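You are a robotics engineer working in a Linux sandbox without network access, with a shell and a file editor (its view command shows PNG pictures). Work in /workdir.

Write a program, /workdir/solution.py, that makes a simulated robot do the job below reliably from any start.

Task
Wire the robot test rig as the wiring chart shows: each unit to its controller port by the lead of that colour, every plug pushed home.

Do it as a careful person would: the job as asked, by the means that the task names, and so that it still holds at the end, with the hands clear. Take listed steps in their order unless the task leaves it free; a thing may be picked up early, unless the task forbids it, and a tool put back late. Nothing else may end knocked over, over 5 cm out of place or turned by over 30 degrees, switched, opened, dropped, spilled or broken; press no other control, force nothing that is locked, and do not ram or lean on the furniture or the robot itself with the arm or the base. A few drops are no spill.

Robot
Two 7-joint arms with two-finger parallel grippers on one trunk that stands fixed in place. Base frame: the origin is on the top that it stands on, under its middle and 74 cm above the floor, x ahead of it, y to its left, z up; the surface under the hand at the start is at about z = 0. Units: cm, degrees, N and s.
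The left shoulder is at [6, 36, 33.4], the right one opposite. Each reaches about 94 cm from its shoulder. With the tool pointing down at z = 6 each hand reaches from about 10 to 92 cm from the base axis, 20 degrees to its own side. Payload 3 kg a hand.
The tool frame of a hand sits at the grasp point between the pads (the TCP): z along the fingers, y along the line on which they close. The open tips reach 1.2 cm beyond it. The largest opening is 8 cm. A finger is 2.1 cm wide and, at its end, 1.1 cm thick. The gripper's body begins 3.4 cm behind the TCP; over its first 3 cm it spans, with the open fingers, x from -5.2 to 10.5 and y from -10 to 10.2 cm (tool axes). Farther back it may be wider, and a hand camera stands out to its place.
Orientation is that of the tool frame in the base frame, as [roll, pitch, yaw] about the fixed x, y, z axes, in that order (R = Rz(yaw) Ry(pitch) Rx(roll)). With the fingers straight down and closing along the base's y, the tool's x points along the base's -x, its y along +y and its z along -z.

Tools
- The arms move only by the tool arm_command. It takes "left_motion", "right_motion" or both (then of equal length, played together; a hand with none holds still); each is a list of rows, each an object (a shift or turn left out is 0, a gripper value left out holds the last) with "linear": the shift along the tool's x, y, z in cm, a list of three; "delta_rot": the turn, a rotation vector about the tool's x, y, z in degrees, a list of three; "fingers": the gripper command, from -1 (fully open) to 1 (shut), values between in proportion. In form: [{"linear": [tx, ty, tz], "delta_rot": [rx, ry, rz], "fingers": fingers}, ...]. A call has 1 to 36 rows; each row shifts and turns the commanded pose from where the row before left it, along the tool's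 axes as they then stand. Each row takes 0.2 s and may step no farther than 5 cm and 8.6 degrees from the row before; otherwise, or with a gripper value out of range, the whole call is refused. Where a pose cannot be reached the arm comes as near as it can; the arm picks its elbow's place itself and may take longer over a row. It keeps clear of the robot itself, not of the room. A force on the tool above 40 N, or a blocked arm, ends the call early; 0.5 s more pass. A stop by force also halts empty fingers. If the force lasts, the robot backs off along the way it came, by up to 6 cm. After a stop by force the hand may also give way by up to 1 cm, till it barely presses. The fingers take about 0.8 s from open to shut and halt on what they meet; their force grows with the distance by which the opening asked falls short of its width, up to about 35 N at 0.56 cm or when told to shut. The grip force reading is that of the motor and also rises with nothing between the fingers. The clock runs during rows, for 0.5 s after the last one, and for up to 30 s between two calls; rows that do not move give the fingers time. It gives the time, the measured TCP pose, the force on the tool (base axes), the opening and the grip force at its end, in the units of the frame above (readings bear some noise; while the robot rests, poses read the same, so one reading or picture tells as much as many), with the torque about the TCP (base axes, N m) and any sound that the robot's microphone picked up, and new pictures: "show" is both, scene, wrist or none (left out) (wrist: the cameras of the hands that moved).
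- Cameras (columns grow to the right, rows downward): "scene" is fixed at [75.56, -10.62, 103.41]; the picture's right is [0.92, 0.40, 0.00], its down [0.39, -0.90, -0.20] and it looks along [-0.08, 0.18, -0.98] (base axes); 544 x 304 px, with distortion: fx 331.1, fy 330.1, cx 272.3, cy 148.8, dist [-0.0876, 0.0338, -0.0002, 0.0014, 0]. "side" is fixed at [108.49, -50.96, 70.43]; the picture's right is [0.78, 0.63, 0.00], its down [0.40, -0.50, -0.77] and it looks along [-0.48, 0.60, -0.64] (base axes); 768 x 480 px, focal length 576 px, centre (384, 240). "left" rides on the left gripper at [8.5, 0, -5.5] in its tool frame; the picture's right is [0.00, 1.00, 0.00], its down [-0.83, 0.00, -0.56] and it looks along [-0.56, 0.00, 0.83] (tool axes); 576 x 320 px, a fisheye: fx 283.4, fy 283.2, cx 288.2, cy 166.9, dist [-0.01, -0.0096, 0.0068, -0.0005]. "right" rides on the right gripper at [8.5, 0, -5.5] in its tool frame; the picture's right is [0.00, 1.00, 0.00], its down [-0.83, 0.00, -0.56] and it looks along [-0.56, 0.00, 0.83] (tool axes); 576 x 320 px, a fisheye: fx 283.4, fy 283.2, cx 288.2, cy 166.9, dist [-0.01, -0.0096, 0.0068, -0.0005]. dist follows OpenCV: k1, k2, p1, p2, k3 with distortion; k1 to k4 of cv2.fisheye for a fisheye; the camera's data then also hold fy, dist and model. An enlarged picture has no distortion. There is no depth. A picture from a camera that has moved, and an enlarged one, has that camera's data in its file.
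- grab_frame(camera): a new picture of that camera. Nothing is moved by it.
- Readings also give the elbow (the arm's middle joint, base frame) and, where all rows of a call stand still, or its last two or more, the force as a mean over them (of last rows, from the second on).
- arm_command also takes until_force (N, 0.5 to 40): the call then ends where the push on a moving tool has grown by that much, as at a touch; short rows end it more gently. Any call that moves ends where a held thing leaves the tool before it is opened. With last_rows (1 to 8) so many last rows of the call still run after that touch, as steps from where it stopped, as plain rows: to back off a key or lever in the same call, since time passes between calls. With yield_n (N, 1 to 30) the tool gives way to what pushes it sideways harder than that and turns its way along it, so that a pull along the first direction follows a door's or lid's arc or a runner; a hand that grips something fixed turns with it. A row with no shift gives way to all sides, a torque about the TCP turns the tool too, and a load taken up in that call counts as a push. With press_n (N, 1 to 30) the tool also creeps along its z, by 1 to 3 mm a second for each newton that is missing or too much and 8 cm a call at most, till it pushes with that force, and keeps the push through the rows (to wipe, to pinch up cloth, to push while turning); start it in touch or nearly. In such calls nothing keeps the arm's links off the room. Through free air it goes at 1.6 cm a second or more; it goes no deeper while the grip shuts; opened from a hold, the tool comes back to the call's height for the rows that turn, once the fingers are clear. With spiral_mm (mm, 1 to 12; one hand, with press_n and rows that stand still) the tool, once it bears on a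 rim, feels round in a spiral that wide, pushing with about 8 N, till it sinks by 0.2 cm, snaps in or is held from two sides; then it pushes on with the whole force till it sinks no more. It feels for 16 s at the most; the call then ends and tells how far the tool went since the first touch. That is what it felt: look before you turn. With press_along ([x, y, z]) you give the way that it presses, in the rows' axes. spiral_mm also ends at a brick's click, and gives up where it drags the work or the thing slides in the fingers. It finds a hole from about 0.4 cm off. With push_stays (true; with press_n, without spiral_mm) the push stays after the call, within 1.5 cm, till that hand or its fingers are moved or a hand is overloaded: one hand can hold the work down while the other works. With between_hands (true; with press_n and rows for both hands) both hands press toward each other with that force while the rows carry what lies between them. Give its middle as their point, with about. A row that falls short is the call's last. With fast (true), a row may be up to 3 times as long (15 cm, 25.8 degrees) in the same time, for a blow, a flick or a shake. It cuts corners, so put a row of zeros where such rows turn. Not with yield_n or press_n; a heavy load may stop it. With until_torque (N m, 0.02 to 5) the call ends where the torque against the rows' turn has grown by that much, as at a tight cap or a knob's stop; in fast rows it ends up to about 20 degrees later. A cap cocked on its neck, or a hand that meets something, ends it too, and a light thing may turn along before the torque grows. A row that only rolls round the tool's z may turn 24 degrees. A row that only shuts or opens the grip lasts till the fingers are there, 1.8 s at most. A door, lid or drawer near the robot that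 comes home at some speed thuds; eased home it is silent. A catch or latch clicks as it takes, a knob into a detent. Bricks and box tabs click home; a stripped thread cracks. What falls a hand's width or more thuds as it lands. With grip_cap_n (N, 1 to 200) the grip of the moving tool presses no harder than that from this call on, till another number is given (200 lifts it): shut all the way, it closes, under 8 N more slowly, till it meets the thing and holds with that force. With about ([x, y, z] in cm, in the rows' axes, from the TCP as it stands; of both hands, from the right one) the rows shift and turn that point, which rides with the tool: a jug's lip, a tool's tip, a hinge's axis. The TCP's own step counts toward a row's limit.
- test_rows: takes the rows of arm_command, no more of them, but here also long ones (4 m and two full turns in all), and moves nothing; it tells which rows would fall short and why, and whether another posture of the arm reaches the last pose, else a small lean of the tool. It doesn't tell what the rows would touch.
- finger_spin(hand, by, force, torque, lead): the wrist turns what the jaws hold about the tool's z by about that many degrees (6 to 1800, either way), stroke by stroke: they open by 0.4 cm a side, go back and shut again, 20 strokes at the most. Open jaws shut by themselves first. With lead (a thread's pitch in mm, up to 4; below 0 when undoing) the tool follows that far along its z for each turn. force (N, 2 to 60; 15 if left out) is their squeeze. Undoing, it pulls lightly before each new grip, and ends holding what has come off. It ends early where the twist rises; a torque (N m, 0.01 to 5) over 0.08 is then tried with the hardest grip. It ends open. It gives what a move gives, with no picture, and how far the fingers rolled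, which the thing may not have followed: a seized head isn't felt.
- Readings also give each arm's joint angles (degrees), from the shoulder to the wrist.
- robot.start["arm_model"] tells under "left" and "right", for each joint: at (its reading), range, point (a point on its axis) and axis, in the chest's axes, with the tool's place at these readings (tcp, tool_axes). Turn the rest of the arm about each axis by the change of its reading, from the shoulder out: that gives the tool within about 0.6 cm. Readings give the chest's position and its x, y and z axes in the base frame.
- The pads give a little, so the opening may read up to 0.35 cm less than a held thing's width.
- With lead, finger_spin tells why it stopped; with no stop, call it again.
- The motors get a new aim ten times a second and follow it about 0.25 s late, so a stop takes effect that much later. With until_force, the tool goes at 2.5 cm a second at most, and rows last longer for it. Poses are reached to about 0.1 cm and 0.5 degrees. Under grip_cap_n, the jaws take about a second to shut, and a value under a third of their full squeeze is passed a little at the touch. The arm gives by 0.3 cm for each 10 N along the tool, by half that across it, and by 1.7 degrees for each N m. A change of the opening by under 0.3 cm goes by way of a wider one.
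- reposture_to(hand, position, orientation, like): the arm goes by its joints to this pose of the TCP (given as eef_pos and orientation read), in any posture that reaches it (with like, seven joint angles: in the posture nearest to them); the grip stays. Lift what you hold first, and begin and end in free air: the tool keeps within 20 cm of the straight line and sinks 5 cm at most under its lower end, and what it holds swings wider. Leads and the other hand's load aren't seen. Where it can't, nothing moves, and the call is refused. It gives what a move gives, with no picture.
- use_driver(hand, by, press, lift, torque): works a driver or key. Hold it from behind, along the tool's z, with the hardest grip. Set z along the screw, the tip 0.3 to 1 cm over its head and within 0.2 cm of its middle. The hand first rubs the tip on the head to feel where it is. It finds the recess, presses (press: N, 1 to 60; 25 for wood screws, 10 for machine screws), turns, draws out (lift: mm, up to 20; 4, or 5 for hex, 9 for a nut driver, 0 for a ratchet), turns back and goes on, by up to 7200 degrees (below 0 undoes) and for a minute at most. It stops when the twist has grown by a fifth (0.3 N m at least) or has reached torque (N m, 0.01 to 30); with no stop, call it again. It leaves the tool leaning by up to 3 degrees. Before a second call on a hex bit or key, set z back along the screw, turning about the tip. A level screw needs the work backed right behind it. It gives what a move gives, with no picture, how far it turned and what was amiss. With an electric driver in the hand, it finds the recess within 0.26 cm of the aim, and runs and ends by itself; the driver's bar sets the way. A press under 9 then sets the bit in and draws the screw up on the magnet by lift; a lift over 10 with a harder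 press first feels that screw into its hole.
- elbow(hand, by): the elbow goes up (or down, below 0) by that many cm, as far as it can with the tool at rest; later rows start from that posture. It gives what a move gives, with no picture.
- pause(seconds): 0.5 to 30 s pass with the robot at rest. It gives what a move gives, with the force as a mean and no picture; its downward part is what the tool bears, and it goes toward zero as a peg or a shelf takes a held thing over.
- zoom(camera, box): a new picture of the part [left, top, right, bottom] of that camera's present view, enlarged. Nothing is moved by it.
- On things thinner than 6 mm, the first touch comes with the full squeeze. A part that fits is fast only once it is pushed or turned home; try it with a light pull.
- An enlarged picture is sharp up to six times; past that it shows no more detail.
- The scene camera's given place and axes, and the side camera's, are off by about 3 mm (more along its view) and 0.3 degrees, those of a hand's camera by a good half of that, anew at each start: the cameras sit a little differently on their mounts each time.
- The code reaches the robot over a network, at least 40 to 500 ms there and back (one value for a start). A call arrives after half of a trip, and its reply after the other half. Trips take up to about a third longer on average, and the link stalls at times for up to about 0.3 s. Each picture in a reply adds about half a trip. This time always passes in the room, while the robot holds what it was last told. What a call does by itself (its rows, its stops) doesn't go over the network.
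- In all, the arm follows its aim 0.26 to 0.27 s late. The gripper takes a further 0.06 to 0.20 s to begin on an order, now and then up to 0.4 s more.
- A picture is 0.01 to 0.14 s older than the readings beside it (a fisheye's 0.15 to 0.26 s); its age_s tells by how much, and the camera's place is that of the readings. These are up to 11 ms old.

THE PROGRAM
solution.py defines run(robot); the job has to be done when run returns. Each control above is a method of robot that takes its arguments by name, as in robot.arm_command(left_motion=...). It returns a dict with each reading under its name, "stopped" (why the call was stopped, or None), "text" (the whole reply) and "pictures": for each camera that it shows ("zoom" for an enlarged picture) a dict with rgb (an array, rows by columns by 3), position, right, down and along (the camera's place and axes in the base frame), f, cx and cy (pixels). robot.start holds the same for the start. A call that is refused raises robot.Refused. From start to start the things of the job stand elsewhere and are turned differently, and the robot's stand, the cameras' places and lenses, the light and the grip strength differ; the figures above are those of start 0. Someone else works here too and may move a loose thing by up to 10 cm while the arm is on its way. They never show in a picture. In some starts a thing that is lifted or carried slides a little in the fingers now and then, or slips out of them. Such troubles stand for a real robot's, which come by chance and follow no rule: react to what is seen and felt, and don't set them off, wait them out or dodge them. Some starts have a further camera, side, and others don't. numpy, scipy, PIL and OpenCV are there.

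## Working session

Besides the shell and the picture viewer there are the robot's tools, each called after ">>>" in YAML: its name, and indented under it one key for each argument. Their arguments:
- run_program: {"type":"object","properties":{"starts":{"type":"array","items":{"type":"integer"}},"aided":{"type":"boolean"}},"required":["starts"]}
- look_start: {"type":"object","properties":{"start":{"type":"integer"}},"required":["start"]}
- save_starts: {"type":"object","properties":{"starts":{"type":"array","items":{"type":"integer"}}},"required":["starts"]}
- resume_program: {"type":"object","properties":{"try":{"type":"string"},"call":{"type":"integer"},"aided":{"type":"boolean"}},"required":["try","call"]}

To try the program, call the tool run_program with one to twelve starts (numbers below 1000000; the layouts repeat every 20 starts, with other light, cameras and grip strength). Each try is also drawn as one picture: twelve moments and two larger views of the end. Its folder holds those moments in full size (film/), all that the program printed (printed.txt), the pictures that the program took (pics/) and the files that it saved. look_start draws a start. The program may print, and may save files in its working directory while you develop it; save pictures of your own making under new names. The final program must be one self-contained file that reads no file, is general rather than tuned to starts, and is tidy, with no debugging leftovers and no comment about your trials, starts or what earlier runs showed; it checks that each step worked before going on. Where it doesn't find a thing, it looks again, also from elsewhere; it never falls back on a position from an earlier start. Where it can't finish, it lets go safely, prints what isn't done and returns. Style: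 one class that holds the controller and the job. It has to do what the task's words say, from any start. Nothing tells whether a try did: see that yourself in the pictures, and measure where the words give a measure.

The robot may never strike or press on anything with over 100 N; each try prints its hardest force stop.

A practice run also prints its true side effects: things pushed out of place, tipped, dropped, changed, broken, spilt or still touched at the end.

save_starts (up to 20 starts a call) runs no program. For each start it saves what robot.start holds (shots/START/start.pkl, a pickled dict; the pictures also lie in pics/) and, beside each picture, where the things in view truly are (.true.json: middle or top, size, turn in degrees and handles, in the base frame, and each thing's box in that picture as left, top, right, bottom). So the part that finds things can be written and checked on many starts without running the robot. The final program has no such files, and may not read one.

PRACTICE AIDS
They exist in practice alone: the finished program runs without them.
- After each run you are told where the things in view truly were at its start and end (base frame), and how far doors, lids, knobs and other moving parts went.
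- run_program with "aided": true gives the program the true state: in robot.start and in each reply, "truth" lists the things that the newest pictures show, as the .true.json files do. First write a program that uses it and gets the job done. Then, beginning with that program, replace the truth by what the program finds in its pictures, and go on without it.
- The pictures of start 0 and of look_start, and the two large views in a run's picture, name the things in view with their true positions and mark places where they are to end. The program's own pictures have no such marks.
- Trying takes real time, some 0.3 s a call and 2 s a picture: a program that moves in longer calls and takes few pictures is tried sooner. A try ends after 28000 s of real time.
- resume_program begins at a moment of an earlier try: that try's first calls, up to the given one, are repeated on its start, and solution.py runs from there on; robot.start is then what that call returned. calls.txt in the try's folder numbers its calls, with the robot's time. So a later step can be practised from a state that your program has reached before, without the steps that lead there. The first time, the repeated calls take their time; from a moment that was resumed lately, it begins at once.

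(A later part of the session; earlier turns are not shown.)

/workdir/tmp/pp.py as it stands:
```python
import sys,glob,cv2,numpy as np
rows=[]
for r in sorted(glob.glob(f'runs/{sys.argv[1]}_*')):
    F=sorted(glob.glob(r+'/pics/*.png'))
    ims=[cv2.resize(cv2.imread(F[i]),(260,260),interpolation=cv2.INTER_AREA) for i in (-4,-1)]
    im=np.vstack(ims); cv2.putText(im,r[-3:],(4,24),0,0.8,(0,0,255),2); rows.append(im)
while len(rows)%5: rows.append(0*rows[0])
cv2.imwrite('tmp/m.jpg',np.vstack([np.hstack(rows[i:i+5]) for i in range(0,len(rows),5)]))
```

View /workdir/tmp/m.jpg

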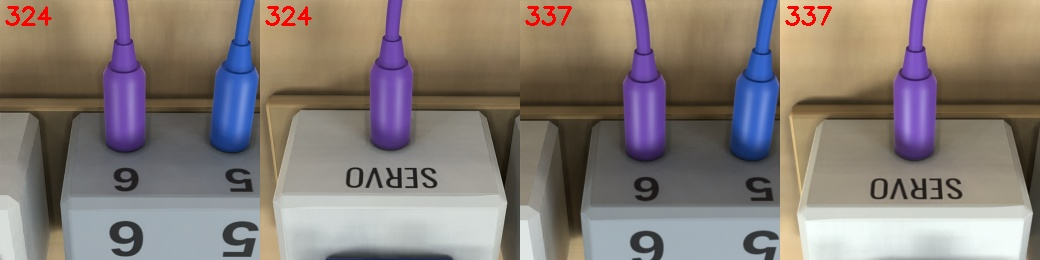

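>>> run_program:
  starts: [341,343,345,347,349,350,353,354,355,359]

```text
start 341: the program ran to its end; ended at 1370 s after 438 calls; force stops 0; side effects: none; picture: runs/029_start341/film.png
truly, at the start (base frame, cm): red lead middle [56.0, 4.5, 0.3]; red plug middle [45.1, 1.6, 0.7], turned 90.0 degrees; red plug middle [45.1, 7.4, 0.7], turned 90.0 degrees; yellow lead middle [64.8, -21.8, 0.3]; yellow plug middle [54.2, -25.5, 0.7], turned 94.0 degrees; yellow plug middle [53.7, -19.7, 0.7], turned 94.0 degrees; blue lead middle [56.1, 16.9, 0.3]; blue plug middle [46.2, 11.0, 0.7], turned 106.0 degrees; blue plug middle [44.6, 16.6, 0.7], turned 106.0 degrees; white lead middle [55.5, -17.6, 0.3]; white plug middle [44.0, -20.8, 0.7], turned 67.0 degrees; white plug middle [46.3, -15.5, 0.7], turned 67.0 degrees; green lead middle [62.3, 25.7, 0.3]; green plug middle [51.7, 21.9, 0.7], turned 95.0 degrees; green plug middle [51.2, 27.7, 0.7], turned 95.0 degrees; purple lead middle [64.6, -37.4, 0.3]
truly, at the end (base frame, cm): red lead middle [51.8, -22.6, 1.6]; red plug middle [42.3, -33.6, 2.8], turned 90.0 degrees; red plug middle [42.3, -11.5, 2.8], turned 90.0 degrees; yellow lead middle [52.0, -15.3, 1.4]; yellow plug middle [42.4, -25.8, 2.9], turned 90.0 degrees; yellow plug middle [42.3, -4.7, 2.8], turned 90.0 degrees; blue lead middle [52.1, -8.0, 1.3]; blue plug middle [42.1, -18.0, 2.8], turned 90.0 degrees; blue plug middle [42.1, 2.1, 2.8], turned 90.0 degrees; white lead middle [51.6, 3.3, 1.8]; white plug middle [42.1, -8.1, 2.8], turned 90.0 degrees; white plug middle [42.1, 12.0, 2.8], turned 89.0 degrees; green lead middle [52.0, 9.2, 1.4]; green plug middle [42.3, -1.3, 2.8], turned 90.0 degrees;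 green plug middle [42.3, 19.8, 2.8], turned 89.0 degrees; purple lead middle [51.8, 16.5, 1.5]
All twelve plugs are home.

start 343: the program ran to its end; ended at 1236 s after 429 calls; force stops 0; side effects: none; picture: runs/029_start343/film.png
truly, at the start (base frame, cm): red lead middle [64.6, 12.2, 0.3]; red plug middle [53.3, 11.0, 0.7], turned 81.0 degrees; red plug middle [54.2, 16.8, 0.7], turned 81.0 degrees; yellow lead middle [71.0, -12.3, 0.3]; yellow plug middle [59.7, -12.4, 0.7], turned 76.0 degrees; yellow plug middle [61.1, -6.8, 0.7], turned 76.0 degrees; blue lead middle [70.5, 28.0, 0.4]; blue plug middle [59.7, 22.4, 0.7], turned 106.0 degrees; blue plug middle [60.1, 27.2, 0.7], turned 117.0 degrees; white lead middle [60.6, 0.3, 0.3]; white plug middle [52.5, -7.9, 0.7], turned 121.0 degrees; white plug middle [49.5, -2.9, 0.7], turned 121.0 degrees; green lead middle [64.4, 34.6, 0.4]; green plug middle [53.6, 34.0, 0.6], turned 76.0 degrees; green plug middle [54.0, 39.7, 0.7], turned 77.0 degrees; purple lead middle [68.0, -24.9, 0.3]
truly, at the end (base frame, cm): red lead middle [56.8, -12.7, 1.6]; red plug middle [47.3, -23.6, 2.9], turned 90.0 degrees; red plug middle [47.3, -1.5, 2.8], turned 90.0 degrees; yellow lead middle [57.0, -5.3, 1.4]; yellow plug middle [47.3, -15.8, 2.8], turned 90.0 degrees; yellow plug middle [47.3, 5.3, 2.8], turned 89.0 degrees; blue lead middle [57.1, 2.1, 1.5]; blue plug middle [47.1, -8.0, 2.8], turned 91.0 degrees; blue plug middle [47.1, 12.1, 2.8], turned 90.0 degrees; white lead middle [57.1, 12.0, 1.2]; white plug middle [47.1, 1.9, 2.8], turned 91.0 degrees; white plug middle [47.1, 22.0, 2.8], turned 90.0 degrees; green lead middle [57.0, 19.3, 1.6]; green plug middle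 [47.3, 8.7, 2.8], turned 91.0 degrees; green plug middle [47.3, 29.8, 2.8], turned 90.0 degrees; purple lead middle [56.8, 26.5, 1.4]
All twelve plugs are home.

start 345: the program ran to its end; ended at 1160 s after 418 calls; force stops 0; side effects: none; picture: runs/029_start345/film.png
truly, at the start (base frame, cm): red lead middle [60.4, -3.4, 0.5]; red plug middle [49.7, 0.0, 0.7], turned 58.0 degrees; red plug middle [52.9, 5.1, 0.7], turned 54.0 degrees; yellow lead middle [56.5, -22.6, 0.3]; yellow plug middle [45.7, -26.0, 0.7], turned 93.0 degrees; yellow plug middle [45.4, -20.2, 0.7], turned 93.0 degrees; blue lead middle [54.6, 7.7, 0.5]; blue plug middle [43.8, 6.0, 0.7], turned 91.0 degrees; blue plug middle [43.7, 11.8, 0.7], turned 91.0 degrees; white lead middle [57.1, -2.7, 0.4]; white plug middle [49.6, -11.5, 0.6], turned 125.0 degrees; white plug middle [46.4, -6.7, 0.6], turned 125.0 degrees; green lead middle [58.8, 20.8, 0.3]; green plug middle [48.2, 24.8, 0.7], turned 54.0 degrees; green plug middle [51.6, 29.5, 0.7], turned 54.0 degrees; purple lead middle [64.9, -35.6, 0.3]
truly, at the end (base frame, cm): red lead middle [51.8, -22.6, 1.6]; red plug middle [42.3, -33.6, 2.8], turned 90.0 degrees; red plug middle [42.3, -11.5, 2.8], turned 90.0 degrees; yellow lead middle [52.0, -15.3, 1.4]; yellow plug middle [42.3, -25.8, 2.8], turned 90.0 degrees; yellow plug middle [42.3, -4.7, 2.8], turned 89.0 degrees; blue lead middle [52.1, -8.6, 1.5]; blue plug middle [42.1, -18.0, 2.8], turned 90.0 degrees; blue plug middle [42.1, 2.1, 2.8], turned 89.0 degrees; white lead middle [52.2, 2.0, 1.6]; white plug middle [42.1, -8.1, 2.8], turned 90.0 degrees; white plug middle [42.1, 12.0, 2.8], turned 90.0 degrees; green lead middle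 [51.9, 9.0, 1.2]; green plug middle [42.3, -1.3, 2.8], turned 90.0 degrees; green plug middle [42.3, 19.8, 2.8], turned 89.0 degrees; purple lead middle [51.8, 16.5, 1.4]
All twelve plugs are home.

start 347: the program ran to its end; ended at 1262 s after 460 calls; force stops 0; side effects: none; picture: runs/029_start347/film.png
truly, at the start (base frame, cm): red lead middle [51.3, 5.8, 0.3]; red plug middle [40.0, 6.2, 0.7], turned 73.0 degrees; red plug middle [41.7, 11.8, 0.7], turned 73.0 degrees; yellow lead middle [53.0, -13.0, 0.3]; yellow plug middle [43.5, -18.6, 0.7], turned 101.0 degrees; yellow plug middle [41.5, -13.0, 0.7], turned 106.0 degrees; blue lead middle [58.1, 15.8, 0.3]; blue plug middle [46.9, 18.0, 0.7], turned 64.0 degrees; blue plug middle [49.4, 23.2, 0.7], turned 64.0 degrees; white lead middle [56.9, -10.5, 0.4]; white plug middle [45.7, -7.3, 0.7], turned 63.0 degrees; white plug middle [49.0, -2.4, 0.7], turned 61.0 degrees; green lead middle [50.4, 30.6, 0.3]; green plug middle [40.2, 25.7, 0.7], turned 100.0 degrees; green plug middle [39.2, 31.4, 0.7], turned 100.0 degrees; purple lead middle [61.5, -27.1, 0.3]
truly, at the end (base frame, cm): red lead middle [46.8, -17.6, 1.5]; red plug middle [37.3, -28.6, 2.8], turned 90.0 degrees; red plug middle [37.3, -6.5, 2.8], turned 89.0 degrees; yellow lead middle [47.0, -10.2, 1.5]; yellow plug middle [37.3, -20.8, 2.8], turned 90.0 degrees; yellow plug middle [37.4, 0.3, 2.9], turned 91.0 degrees; blue lead middle [47.1, -3.0, 1.3]; blue plug middle [37.1, -13.0, 2.8], turned 90.0 degrees; blue plug middle [37.1, 7.1, 2.8], turned 89.0 degrees; white lead middle [47.1, 7.0, 1.3]; white plug middle [37.1, -3.1, 2.8], turned 90.0 degrees; white plug middle [37.1, 17.0,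 2.8], turned 90.0 degrees; green lead middle [47.0, 14.1, 1.5]; green plug middle [37.3, 3.7, 2.8], turned 90.0 degrees; green plug middle [37.3, 24.8, 2.8], turned 89.0 degrees; purple lead middle [46.8, 21.6, 1.5]
All twelve plugs are home.

start 349: the program ran to its end; ended at 1365 s after 395 calls; force stops 0; side effects: none; picture: runs/029_start349/film.png
truly, at the start (base frame, cm): red lead middle [61.2, 25.8, 0.3]; red plug middle [50.9, 21.3, 0.7], turned 98.0 degrees; red plug middle [50.0, 27.1, 0.7], turned 98.0 degrees; yellow lead middle [66.9, 3.9, 0.3]; yellow plug middle [58.3, -3.5, 0.7], turned 116.0 degrees; yellow plug middle [55.8, 1.8, 0.7], turned 116.0 degrees; blue lead middle [68.2, 36.0, 0.3]; blue plug middle [58.3, 30.2, 0.7], turned 106.0 degrees; blue plug middle [56.7, 35.8, 0.7], turned 106.0 degrees; white lead middle [63.0, 12.9, 0.3]; white plug middle [51.6, 10.9, 0.7], turned 85.0 degrees; white plug middle [52.1, 16.7, 0.7], turned 85.0 degrees; green lead middle [59.5, 46.9, 0.3]; green plug middle [48.2, 46.8, 0.7], turned 75.0 degrees; green plug middle [49.7, 52.4, 0.7], turned 75.0 degrees; purple lead middle [68.2, -9.0, 0.3]
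truly, at the end (base frame, cm): red lead middle [56.8, -2.4, 1.5]; red plug middle [47.3, -13.6, 2.8], turned 91.0 degrees; red plug middle [47.3, 8.5, 2.8], turned 90.0 degrees; yellow lead middle [57.0, 4.8, 1.3]; yellow plug middle [47.3, -5.8, 2.8], turned 91.0 degrees; yellow plug middle [47.3, 15.3, 2.8], turned 90.0 degrees; blue lead middle [57.1, 12.2, 1.5]; blue plug middle [47.1, 2.0, 2.8], turned 90.0 degrees; blue plug middle [47.1, 22.1, 2.8], turned 90.0 degrees; white lead middle [57.1, 21.9, 1.3]; white plug middle [47.1, 11.9, 2.8], turned 90.0 degrees; white plug middle [47.1, 32.0, 2.8], turned 90.0 degrees; green lead middle [57.0, 29.3, 1.5]; green plug middle [47.3, 18.7, 2.8], turned 91.0 degrees; green plug middle [47.3, 39.8, 2.8], turned 90.0 degrees; purple lead middle [56.8, 36.5, 1.5]
All twelve plugs are home.

start 350: the program ran to its end; ended at 1313 s after 457 calls; force stops 0; side effects: none; picture: runs/029_start350/film.png
truly, at the start (base frame, cm): red lead middle [64.0, 24.8, 0.3]; red plug middle [53.0, 22.1, 0.7], turned 89.0 degrees; red plug middle [53.1, 27.9, 0.7], turned 89.0 degrees; yellow lead middle [62.3, 4.1, 0.3]; yellow plug middle [52.0, -0.6, 0.7], turned 100.0 degrees; yellow plug middle [51.0, 5.1, 0.7], turned 100.0 degrees; blue lead middle [63.3, 33.3, 0.3]; blue plug middle [51.8, 33.4, 0.7], turned 75.0 degrees; blue plug middle [53.3, 39.0, 0.7], turned 75.0 degrees; white lead middle [56.9, 15.9, 0.3]; white plug middle [46.8, 10.4, 0.7], turned 103.0 degrees; white plug middle [45.4, 16.1, 0.7], turned 103.0 degrees; green lead middle [56.2, 39.2, 0.4]; green plug middle [45.0, 40.4, 0.7], turned 69.0 degrees; green plug middle [47.0, 45.9, 0.7], turned 69.0 degrees; purple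 lead middle [65.0, -7.8, 0.3]
truly, at the end (base frame, cm): red lead middle [51.8, -2.7, 1.7]; red plug middle [42.4, -13.6, 2.9], turned 90.0 degrees; red plug middle [42.3, 8.5, 2.9], turned 89.0 degrees; yellow lead middle [52.0, 4.6, 1.3]; yellow plug middle [42.3, -5.8, 2.8], turned 90.0 degrees; yellow plug middle [42.3, 15.3, 2.8], turned 90.0 degrees; blue lead middle [52.1, 12.2, 1.7]; blue plug middle [42.1, 2.0, 2.8], turned 90.0 degrees; blue plug middle [42.1, 22.1, 2.8], turned 90.0 degrees; white lead middle [52.1, 22.0, 1.4]; white plug middle [42.1, 11.9, 2.8], turned 90.0 degrees; white plug middle [42.1, 32.0, 2.8], turned 90.0 degrees; green lead middle [52.0, 29.1, 1.4]; green plug middle [42.3, 18.7, 2.8], turned 91.0 degrees; green plug middle [42.3, 39.8, 2.8], turned 90.0 degrees; purple lead middle [51.8, 36.5, 1.5]
All twelve plugs are home.

start 353: the program ran to its end; ended at 1478 s after 497 calls; force stops 0; side effects: none; picture: runs/029_start353/film.png
truly, at the start (base frame, cm): red lead middle [68.6, 7.7, 0.3]; red plug middle [57.5, 5.5, 0.7], turned 87.0 degrees; red plug middle [57.8, 11.3, 0.7], turned 86.0 degrees; yellow lead middle [63.9, -19.0, 0.3]; yellow plug middle [52.7, -20.6, 0.7], turned 83.0 degrees; yellow plug middle [53.4, -14.9, 0.7], turned 83.0 degrees; blue lead middle [58.9, 3.7, 0.3]; blue plug middle [48.2, 7.9, 0.7], turned 54.0 degrees; blue plug middle [51.6, 12.6, 0.7], turned 54.0 degrees; white lead middle [60.7, -5.6, 0.3]; white plug middle [49.2, -5.5, 0.7], turned 75.0 degrees; white plug middle [50.7, 0.1, 0.7], turned 75.0 degrees; green lead middle [64.6, 26.6, 0.3]; green plug middle [53.4, 25.2, 0.7], turned 82.0 degrees; green plug middle [54.2, 30.9, 0.7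], turned 82.0 degrees; purple lead middle [63.3, -32.5, 0.3]
truly, at the end (base frame, cm): red lead middle [56.8, -17.7, 1.6]; red plug middle [47.3, -28.6, 2.8], turned 90.0 degrees; red plug middle [47.3, -6.5, 2.8], turned 89.0 degrees; yellow lead middle [57.0, -10.3, 1.3]; yellow plug middle [47.3, -20.8, 2.8], turned 90.0 degrees; yellow plug middle [47.4, 0.3, 2.8], turned 89.0 degrees; blue lead middle [57.1, -3.1, 1.6]; blue plug middle [47.1, -13.0, 2.8], turned 90.0 degrees; blue plug middle [47.1, 7.1, 2.8], turned 90.0 degrees; white lead middle [57.1, 6.9, 1.4]; white plug middle [47.1, -3.1, 2.8], turned 90.0 degrees; white plug middle [47.1, 17.0, 2.8], turned 90.0 degrees; green lead middle [57.0, 14.3, 1.4]; green plug middle [47.3, 3.7, 2.8], turned 91.0 degrees; green plug middle [47.3, 24.8, 2.8], turned 90.0 degrees; purple lead middle [56.8, 21.5, 1.6]
All twelve plugs are home.

start 354: the program ran to its end; ended at 1468 s after 474 calls; force stops 0; side effects: none; picture: runs/029_start354/film.png
truly, at the start (base frame, cm): red lead middle [70.2, 7.3, 0.3]; red plug middle [60.0, 2.3, 0.7], turned 101.0 degrees; red plug middle [58.9, 8.0, 0.7], turned 101.0 degrees; yellow lead middle [66.6, -14.6, 0.4]; yellow plug middle [55.4, -16.9, 0.7], turned 91.0 degrees; yellow plug middle [56.0, -12.1, 0.6], turned 91.0 degrees; blue lead middle [62.0, 12.8, 0.3]; blue plug middle [50.7, 9.6, 0.7], turned 84.0 degrees; blue plug middle [51.2, 15.4, 0.7], turned 85.0 degrees; white lead middle [66.4, -8.1, 0.4]; white plug middle [55.5, -7.5, 0.6], turned 71.0 degrees; white plug middle [56.2, -2.0, 0.6], turned 70.0 degrees; green lead middle [59.8, 27.4, 0.3]; green plug middle [48.6, 26.1, 0.7], turned 82.0 degrees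; green plug middle [49.5, 31.8, 0.7], turned 82.0 degrees; purple lead middle [62.1, -20.9, 0.4]
truly, at the end (base frame, cm): red lead middle [56.7, -18.0, 1.3]; red plug middle [47.3, -28.6, 2.8], turned 90.0 degrees; red plug middle [47.3, -6.5, 2.8], turned 90.0 degrees; yellow lead middle [57.0, -10.4, 1.6]; yellow plug middle [47.3, -20.8, 2.8], turned 90.0 degrees; yellow plug middle [47.3, 0.3, 2.8], turned 90.0 degrees; blue lead middle [57.1, -2.4, 1.3]; blue plug middle [47.1, -13.0, 2.8], turned 90.0 degrees; blue plug middle [47.1, 7.1, 2.8], turned 90.0 degrees; white lead middle [57.1, 7.0, 1.3]; white plug middle [47.1, -3.1, 2.8], turned 90.0 degrees; white plug middle [47.1, 17.0, 2.8], turned 90.0 degrees; green lead middle [57.0, 14.1, 1.5]; green plug middle [47.3, 3.7, 2.8], turned 90.0 degrees; green plug middle [47.3, 24.8, 2.8], turned 90.0 degrees; purple lead middle [56.8, 21.6, 1.5]
All twelve plugs are home.

start 355: the program ran to its end; ended at 1177 s after 407 calls; force stops 0; side effects: none; picture: runs/029_start355/film.png
truly, at the start (base frame, cm): red lead middle [58.8, 9.7, 0.3]; red plug middle [49.4, 3.5, 0.7], turned 109.0 degrees; red plug middle [47.5, 9.0, 0.7], turned 109.0 degrees; yellow lead middle [53.8, -20.6, 0.4]; yellow plug middle [43.8, -16.8, 0.6], turned 54.0 degrees; yellow plug middle [46.2, -11.6, 0.7], turned 53.0 degrees; blue lead middle [61.1, 23.2, 0.3]; blue plug middle [51.1, 17.4, 0.7], turned 105.0 degrees; blue plug middle [49.6, 23.0, 0.7], turned 105.0 degrees; white lead middle [51.3, 1.7, 0.3]; white plug middle [42.8, -1.3, 0.7], turned 123.0 degrees; white plug middle [39.7, 3.6, 0.7], turned 122.0 degrees; green lead middle [59.3, 31.9, 0.3]; green plug middle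 [48.1, 30.3, 0.7], turned 83.0 degrees; green plug middle [48.8, 36.1, 0.7], turned 83.0 degrees; purple lead middle [55.7, -29.4, 0.5]
truly, at the end (base frame, cm): red lead middle [46.8, -17.6, 1.4]; red plug middle [37.3, -28.6, 2.8], turned 90.0 degrees; red plug middle [37.3, -6.5, 2.8], turned 89.0 degrees; yellow lead middle [47.0, -10.2, 1.5]; yellow plug middle [37.3, -20.8, 2.8], turned 90.0 degrees; yellow plug middle [37.3, 0.3, 2.8], turned 90.0 degrees; blue lead middle [47.1, -3.0, 1.4]; blue plug middle [37.1, -13.0, 2.8], turned 90.0 degrees; blue plug middle [37.1, 7.1, 2.8], turned 90.0 degrees; white lead middle [46.2, 5.3, 1.5]; white plug middle [37.1, -3.1, 2.8], turned 91.0 degrees; white plug middle [37.1, 17.0, 2.8], turned 90.0 degrees; green lead middle [47.0, 14.2, 1.5]; green plug middle [37.3, 3.7, 2.8], turned 90.0 degrees; green plug middle [37.3, 24.8, 2.8], turned 90.0 degrees; purple lead middle [46.8, 21.6, 1.9]
All twelve plugs are home.

start 359: the program ran to its end; ended at 1248 s after 426 calls; force stops 0; side effects: none; picture: runs/029_start359/film.png
truly, at the start (base frame, cm): red lead middle [63.6, 26.7, 0.3]; red plug middle [53.2, 22.5, 0.7], turned 98.0 degrees; red plug middle [52.3, 28.2, 0.7], turned 98.0 degrees; yellow lead middle [71.8, -2.8, 0.3]; yellow plug middle [60.5, -2.1, 0.7], turned 72.0 degrees; yellow plug middle [62.3, 3.4, 0.7], turned 72.0 degrees; blue lead middle [69.9, 33.9, 0.3]; blue plug middle [58.5, 32.2, 0.7], turned 86.0 degrees; blue plug middle [59.2, 37.9, 0.7], turned 83.0 degrees; white lead middle [67.8, 17.5, 0.3]; white plug middle [58.5, 10.6, 0.7], turned 112.0 degrees; white plug middle [56.4, 16.0, 0.7], turned 112.0 degrees; green lead middle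 [60.6, 41.8, 0.3]; green plug middle [49.1, 43.8, 0.7], turned 57.0 degrees; green plug middle [52.2, 48.7, 0.7], turned 57.0 degrees; purple lead middle [62.6, -11.5, 0.3]
truly, at the end (base frame, cm): red lead middle [56.8, -2.4, 1.5]; red plug middle [47.3, -13.6, 2.8], turned 91.0 degrees; red plug middle [47.3, 8.5, 2.8], turned 90.0 degrees; yellow lead middle [57.0, 4.8, 1.5]; yellow plug middle [47.3, -5.8, 2.8], turned 90.0 degrees; yellow plug middle [47.3, 15.3, 2.8], turned 90.0 degrees; blue lead middle [57.1, 12.1, 1.4]; blue plug middle [47.1, 2.0, 2.8], turned 90.0 degrees; blue plug middle [47.1, 22.1, 2.8], turned 90.0 degrees; white lead middle [57.1, 22.0, 1.3]; white plug middle [47.1, 11.9, 2.8], turned 90.0 degrees; white plug middle [47.1, 32.0, 2.8], turned 90.0 degrees; green lead middle [56.9, 29.7, 1.5]; green plug middle [47.3, 18.7, 2.8], turned 90.0 degrees; green plug middle [47.3, 39.8, 2.8], turned 89.0 degrees; purple lead middle [56.8, 36.5, 1.5]
All twelve plugs are home.
```

```bash
cd /workdir; python3 tmp/pp.py 029; cmp solution.py tmp/solution_v10.py && cmp solution.py runs/029_start359/solution.py && echo "final file = tested file"; python3 - <<'E'
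import ast,re
s=open('solution.py').read(); t=ast.parse(s)
print([ (type(n).__name__,n.name) for n in t.body if isinstance(n,(ast.ClassDef,ast.FunctionDef))])
names=[n.name for c in t.body if isinstance(c,ast.ClassDef) for n in c.body if isinstance(n,ast.FunctionDef)]+[x.id for n in t.body if isinstance(n,ast.Assign) for x in n.targets]
print('unused:',[n for n in names if len(re.findall(r'\b'+n+r'\b',s))<2])
print([l.strip() for l in s.split('\n') if re.search(r'open\(|print\(',l)])
E
```

```text
final file = tested file
[('ClassDef', 'Trouble'), ('ClassDef', 'RigWiring'), ('FunctionDef', 'run')]
unused: ['__init__']
['print("Not done: " + ", ".join(missing) if missing else "All twelve plugs are home.")', 'print(f"Nothing is wired: {trouble}.")']
```

View /workdir/tmp/m.jpg

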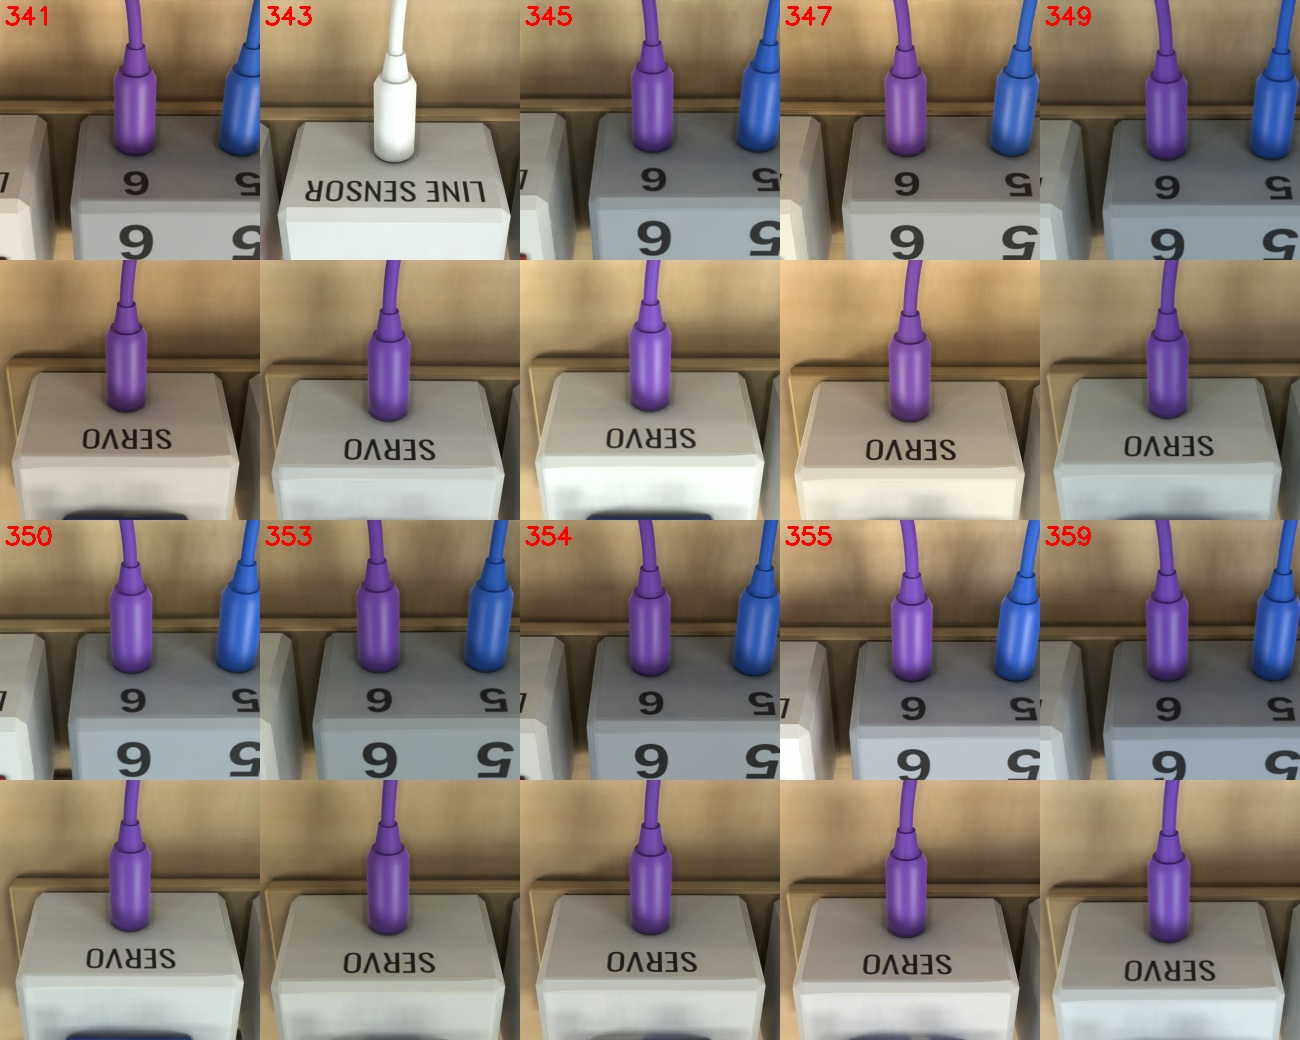

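```bash
cd /workdir && python3 - <<'E'
import glob,cv2,numpy as np
F=sorted(glob.glob('runs/029_start343/pics/*.png'))
cv2.imwrite('tmp/m.jpg',np.hstack([cv2.resize(cv2.imread(f),(240,240),interpolation=cv2.INTER_AREA) for f in F[-5:]]))
E
```

```text
(no output)
```

View /workdir/tmp/m.jpg

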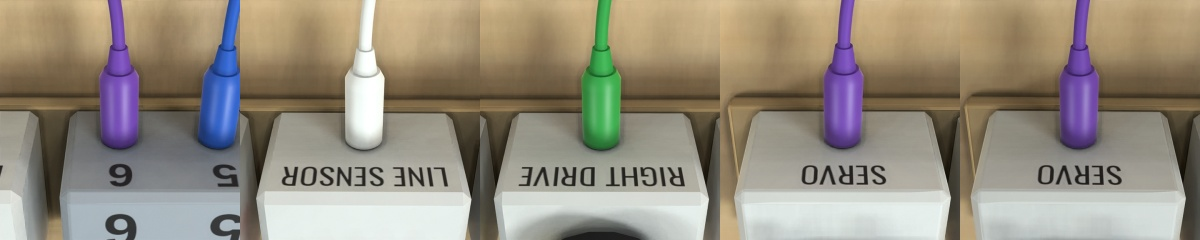

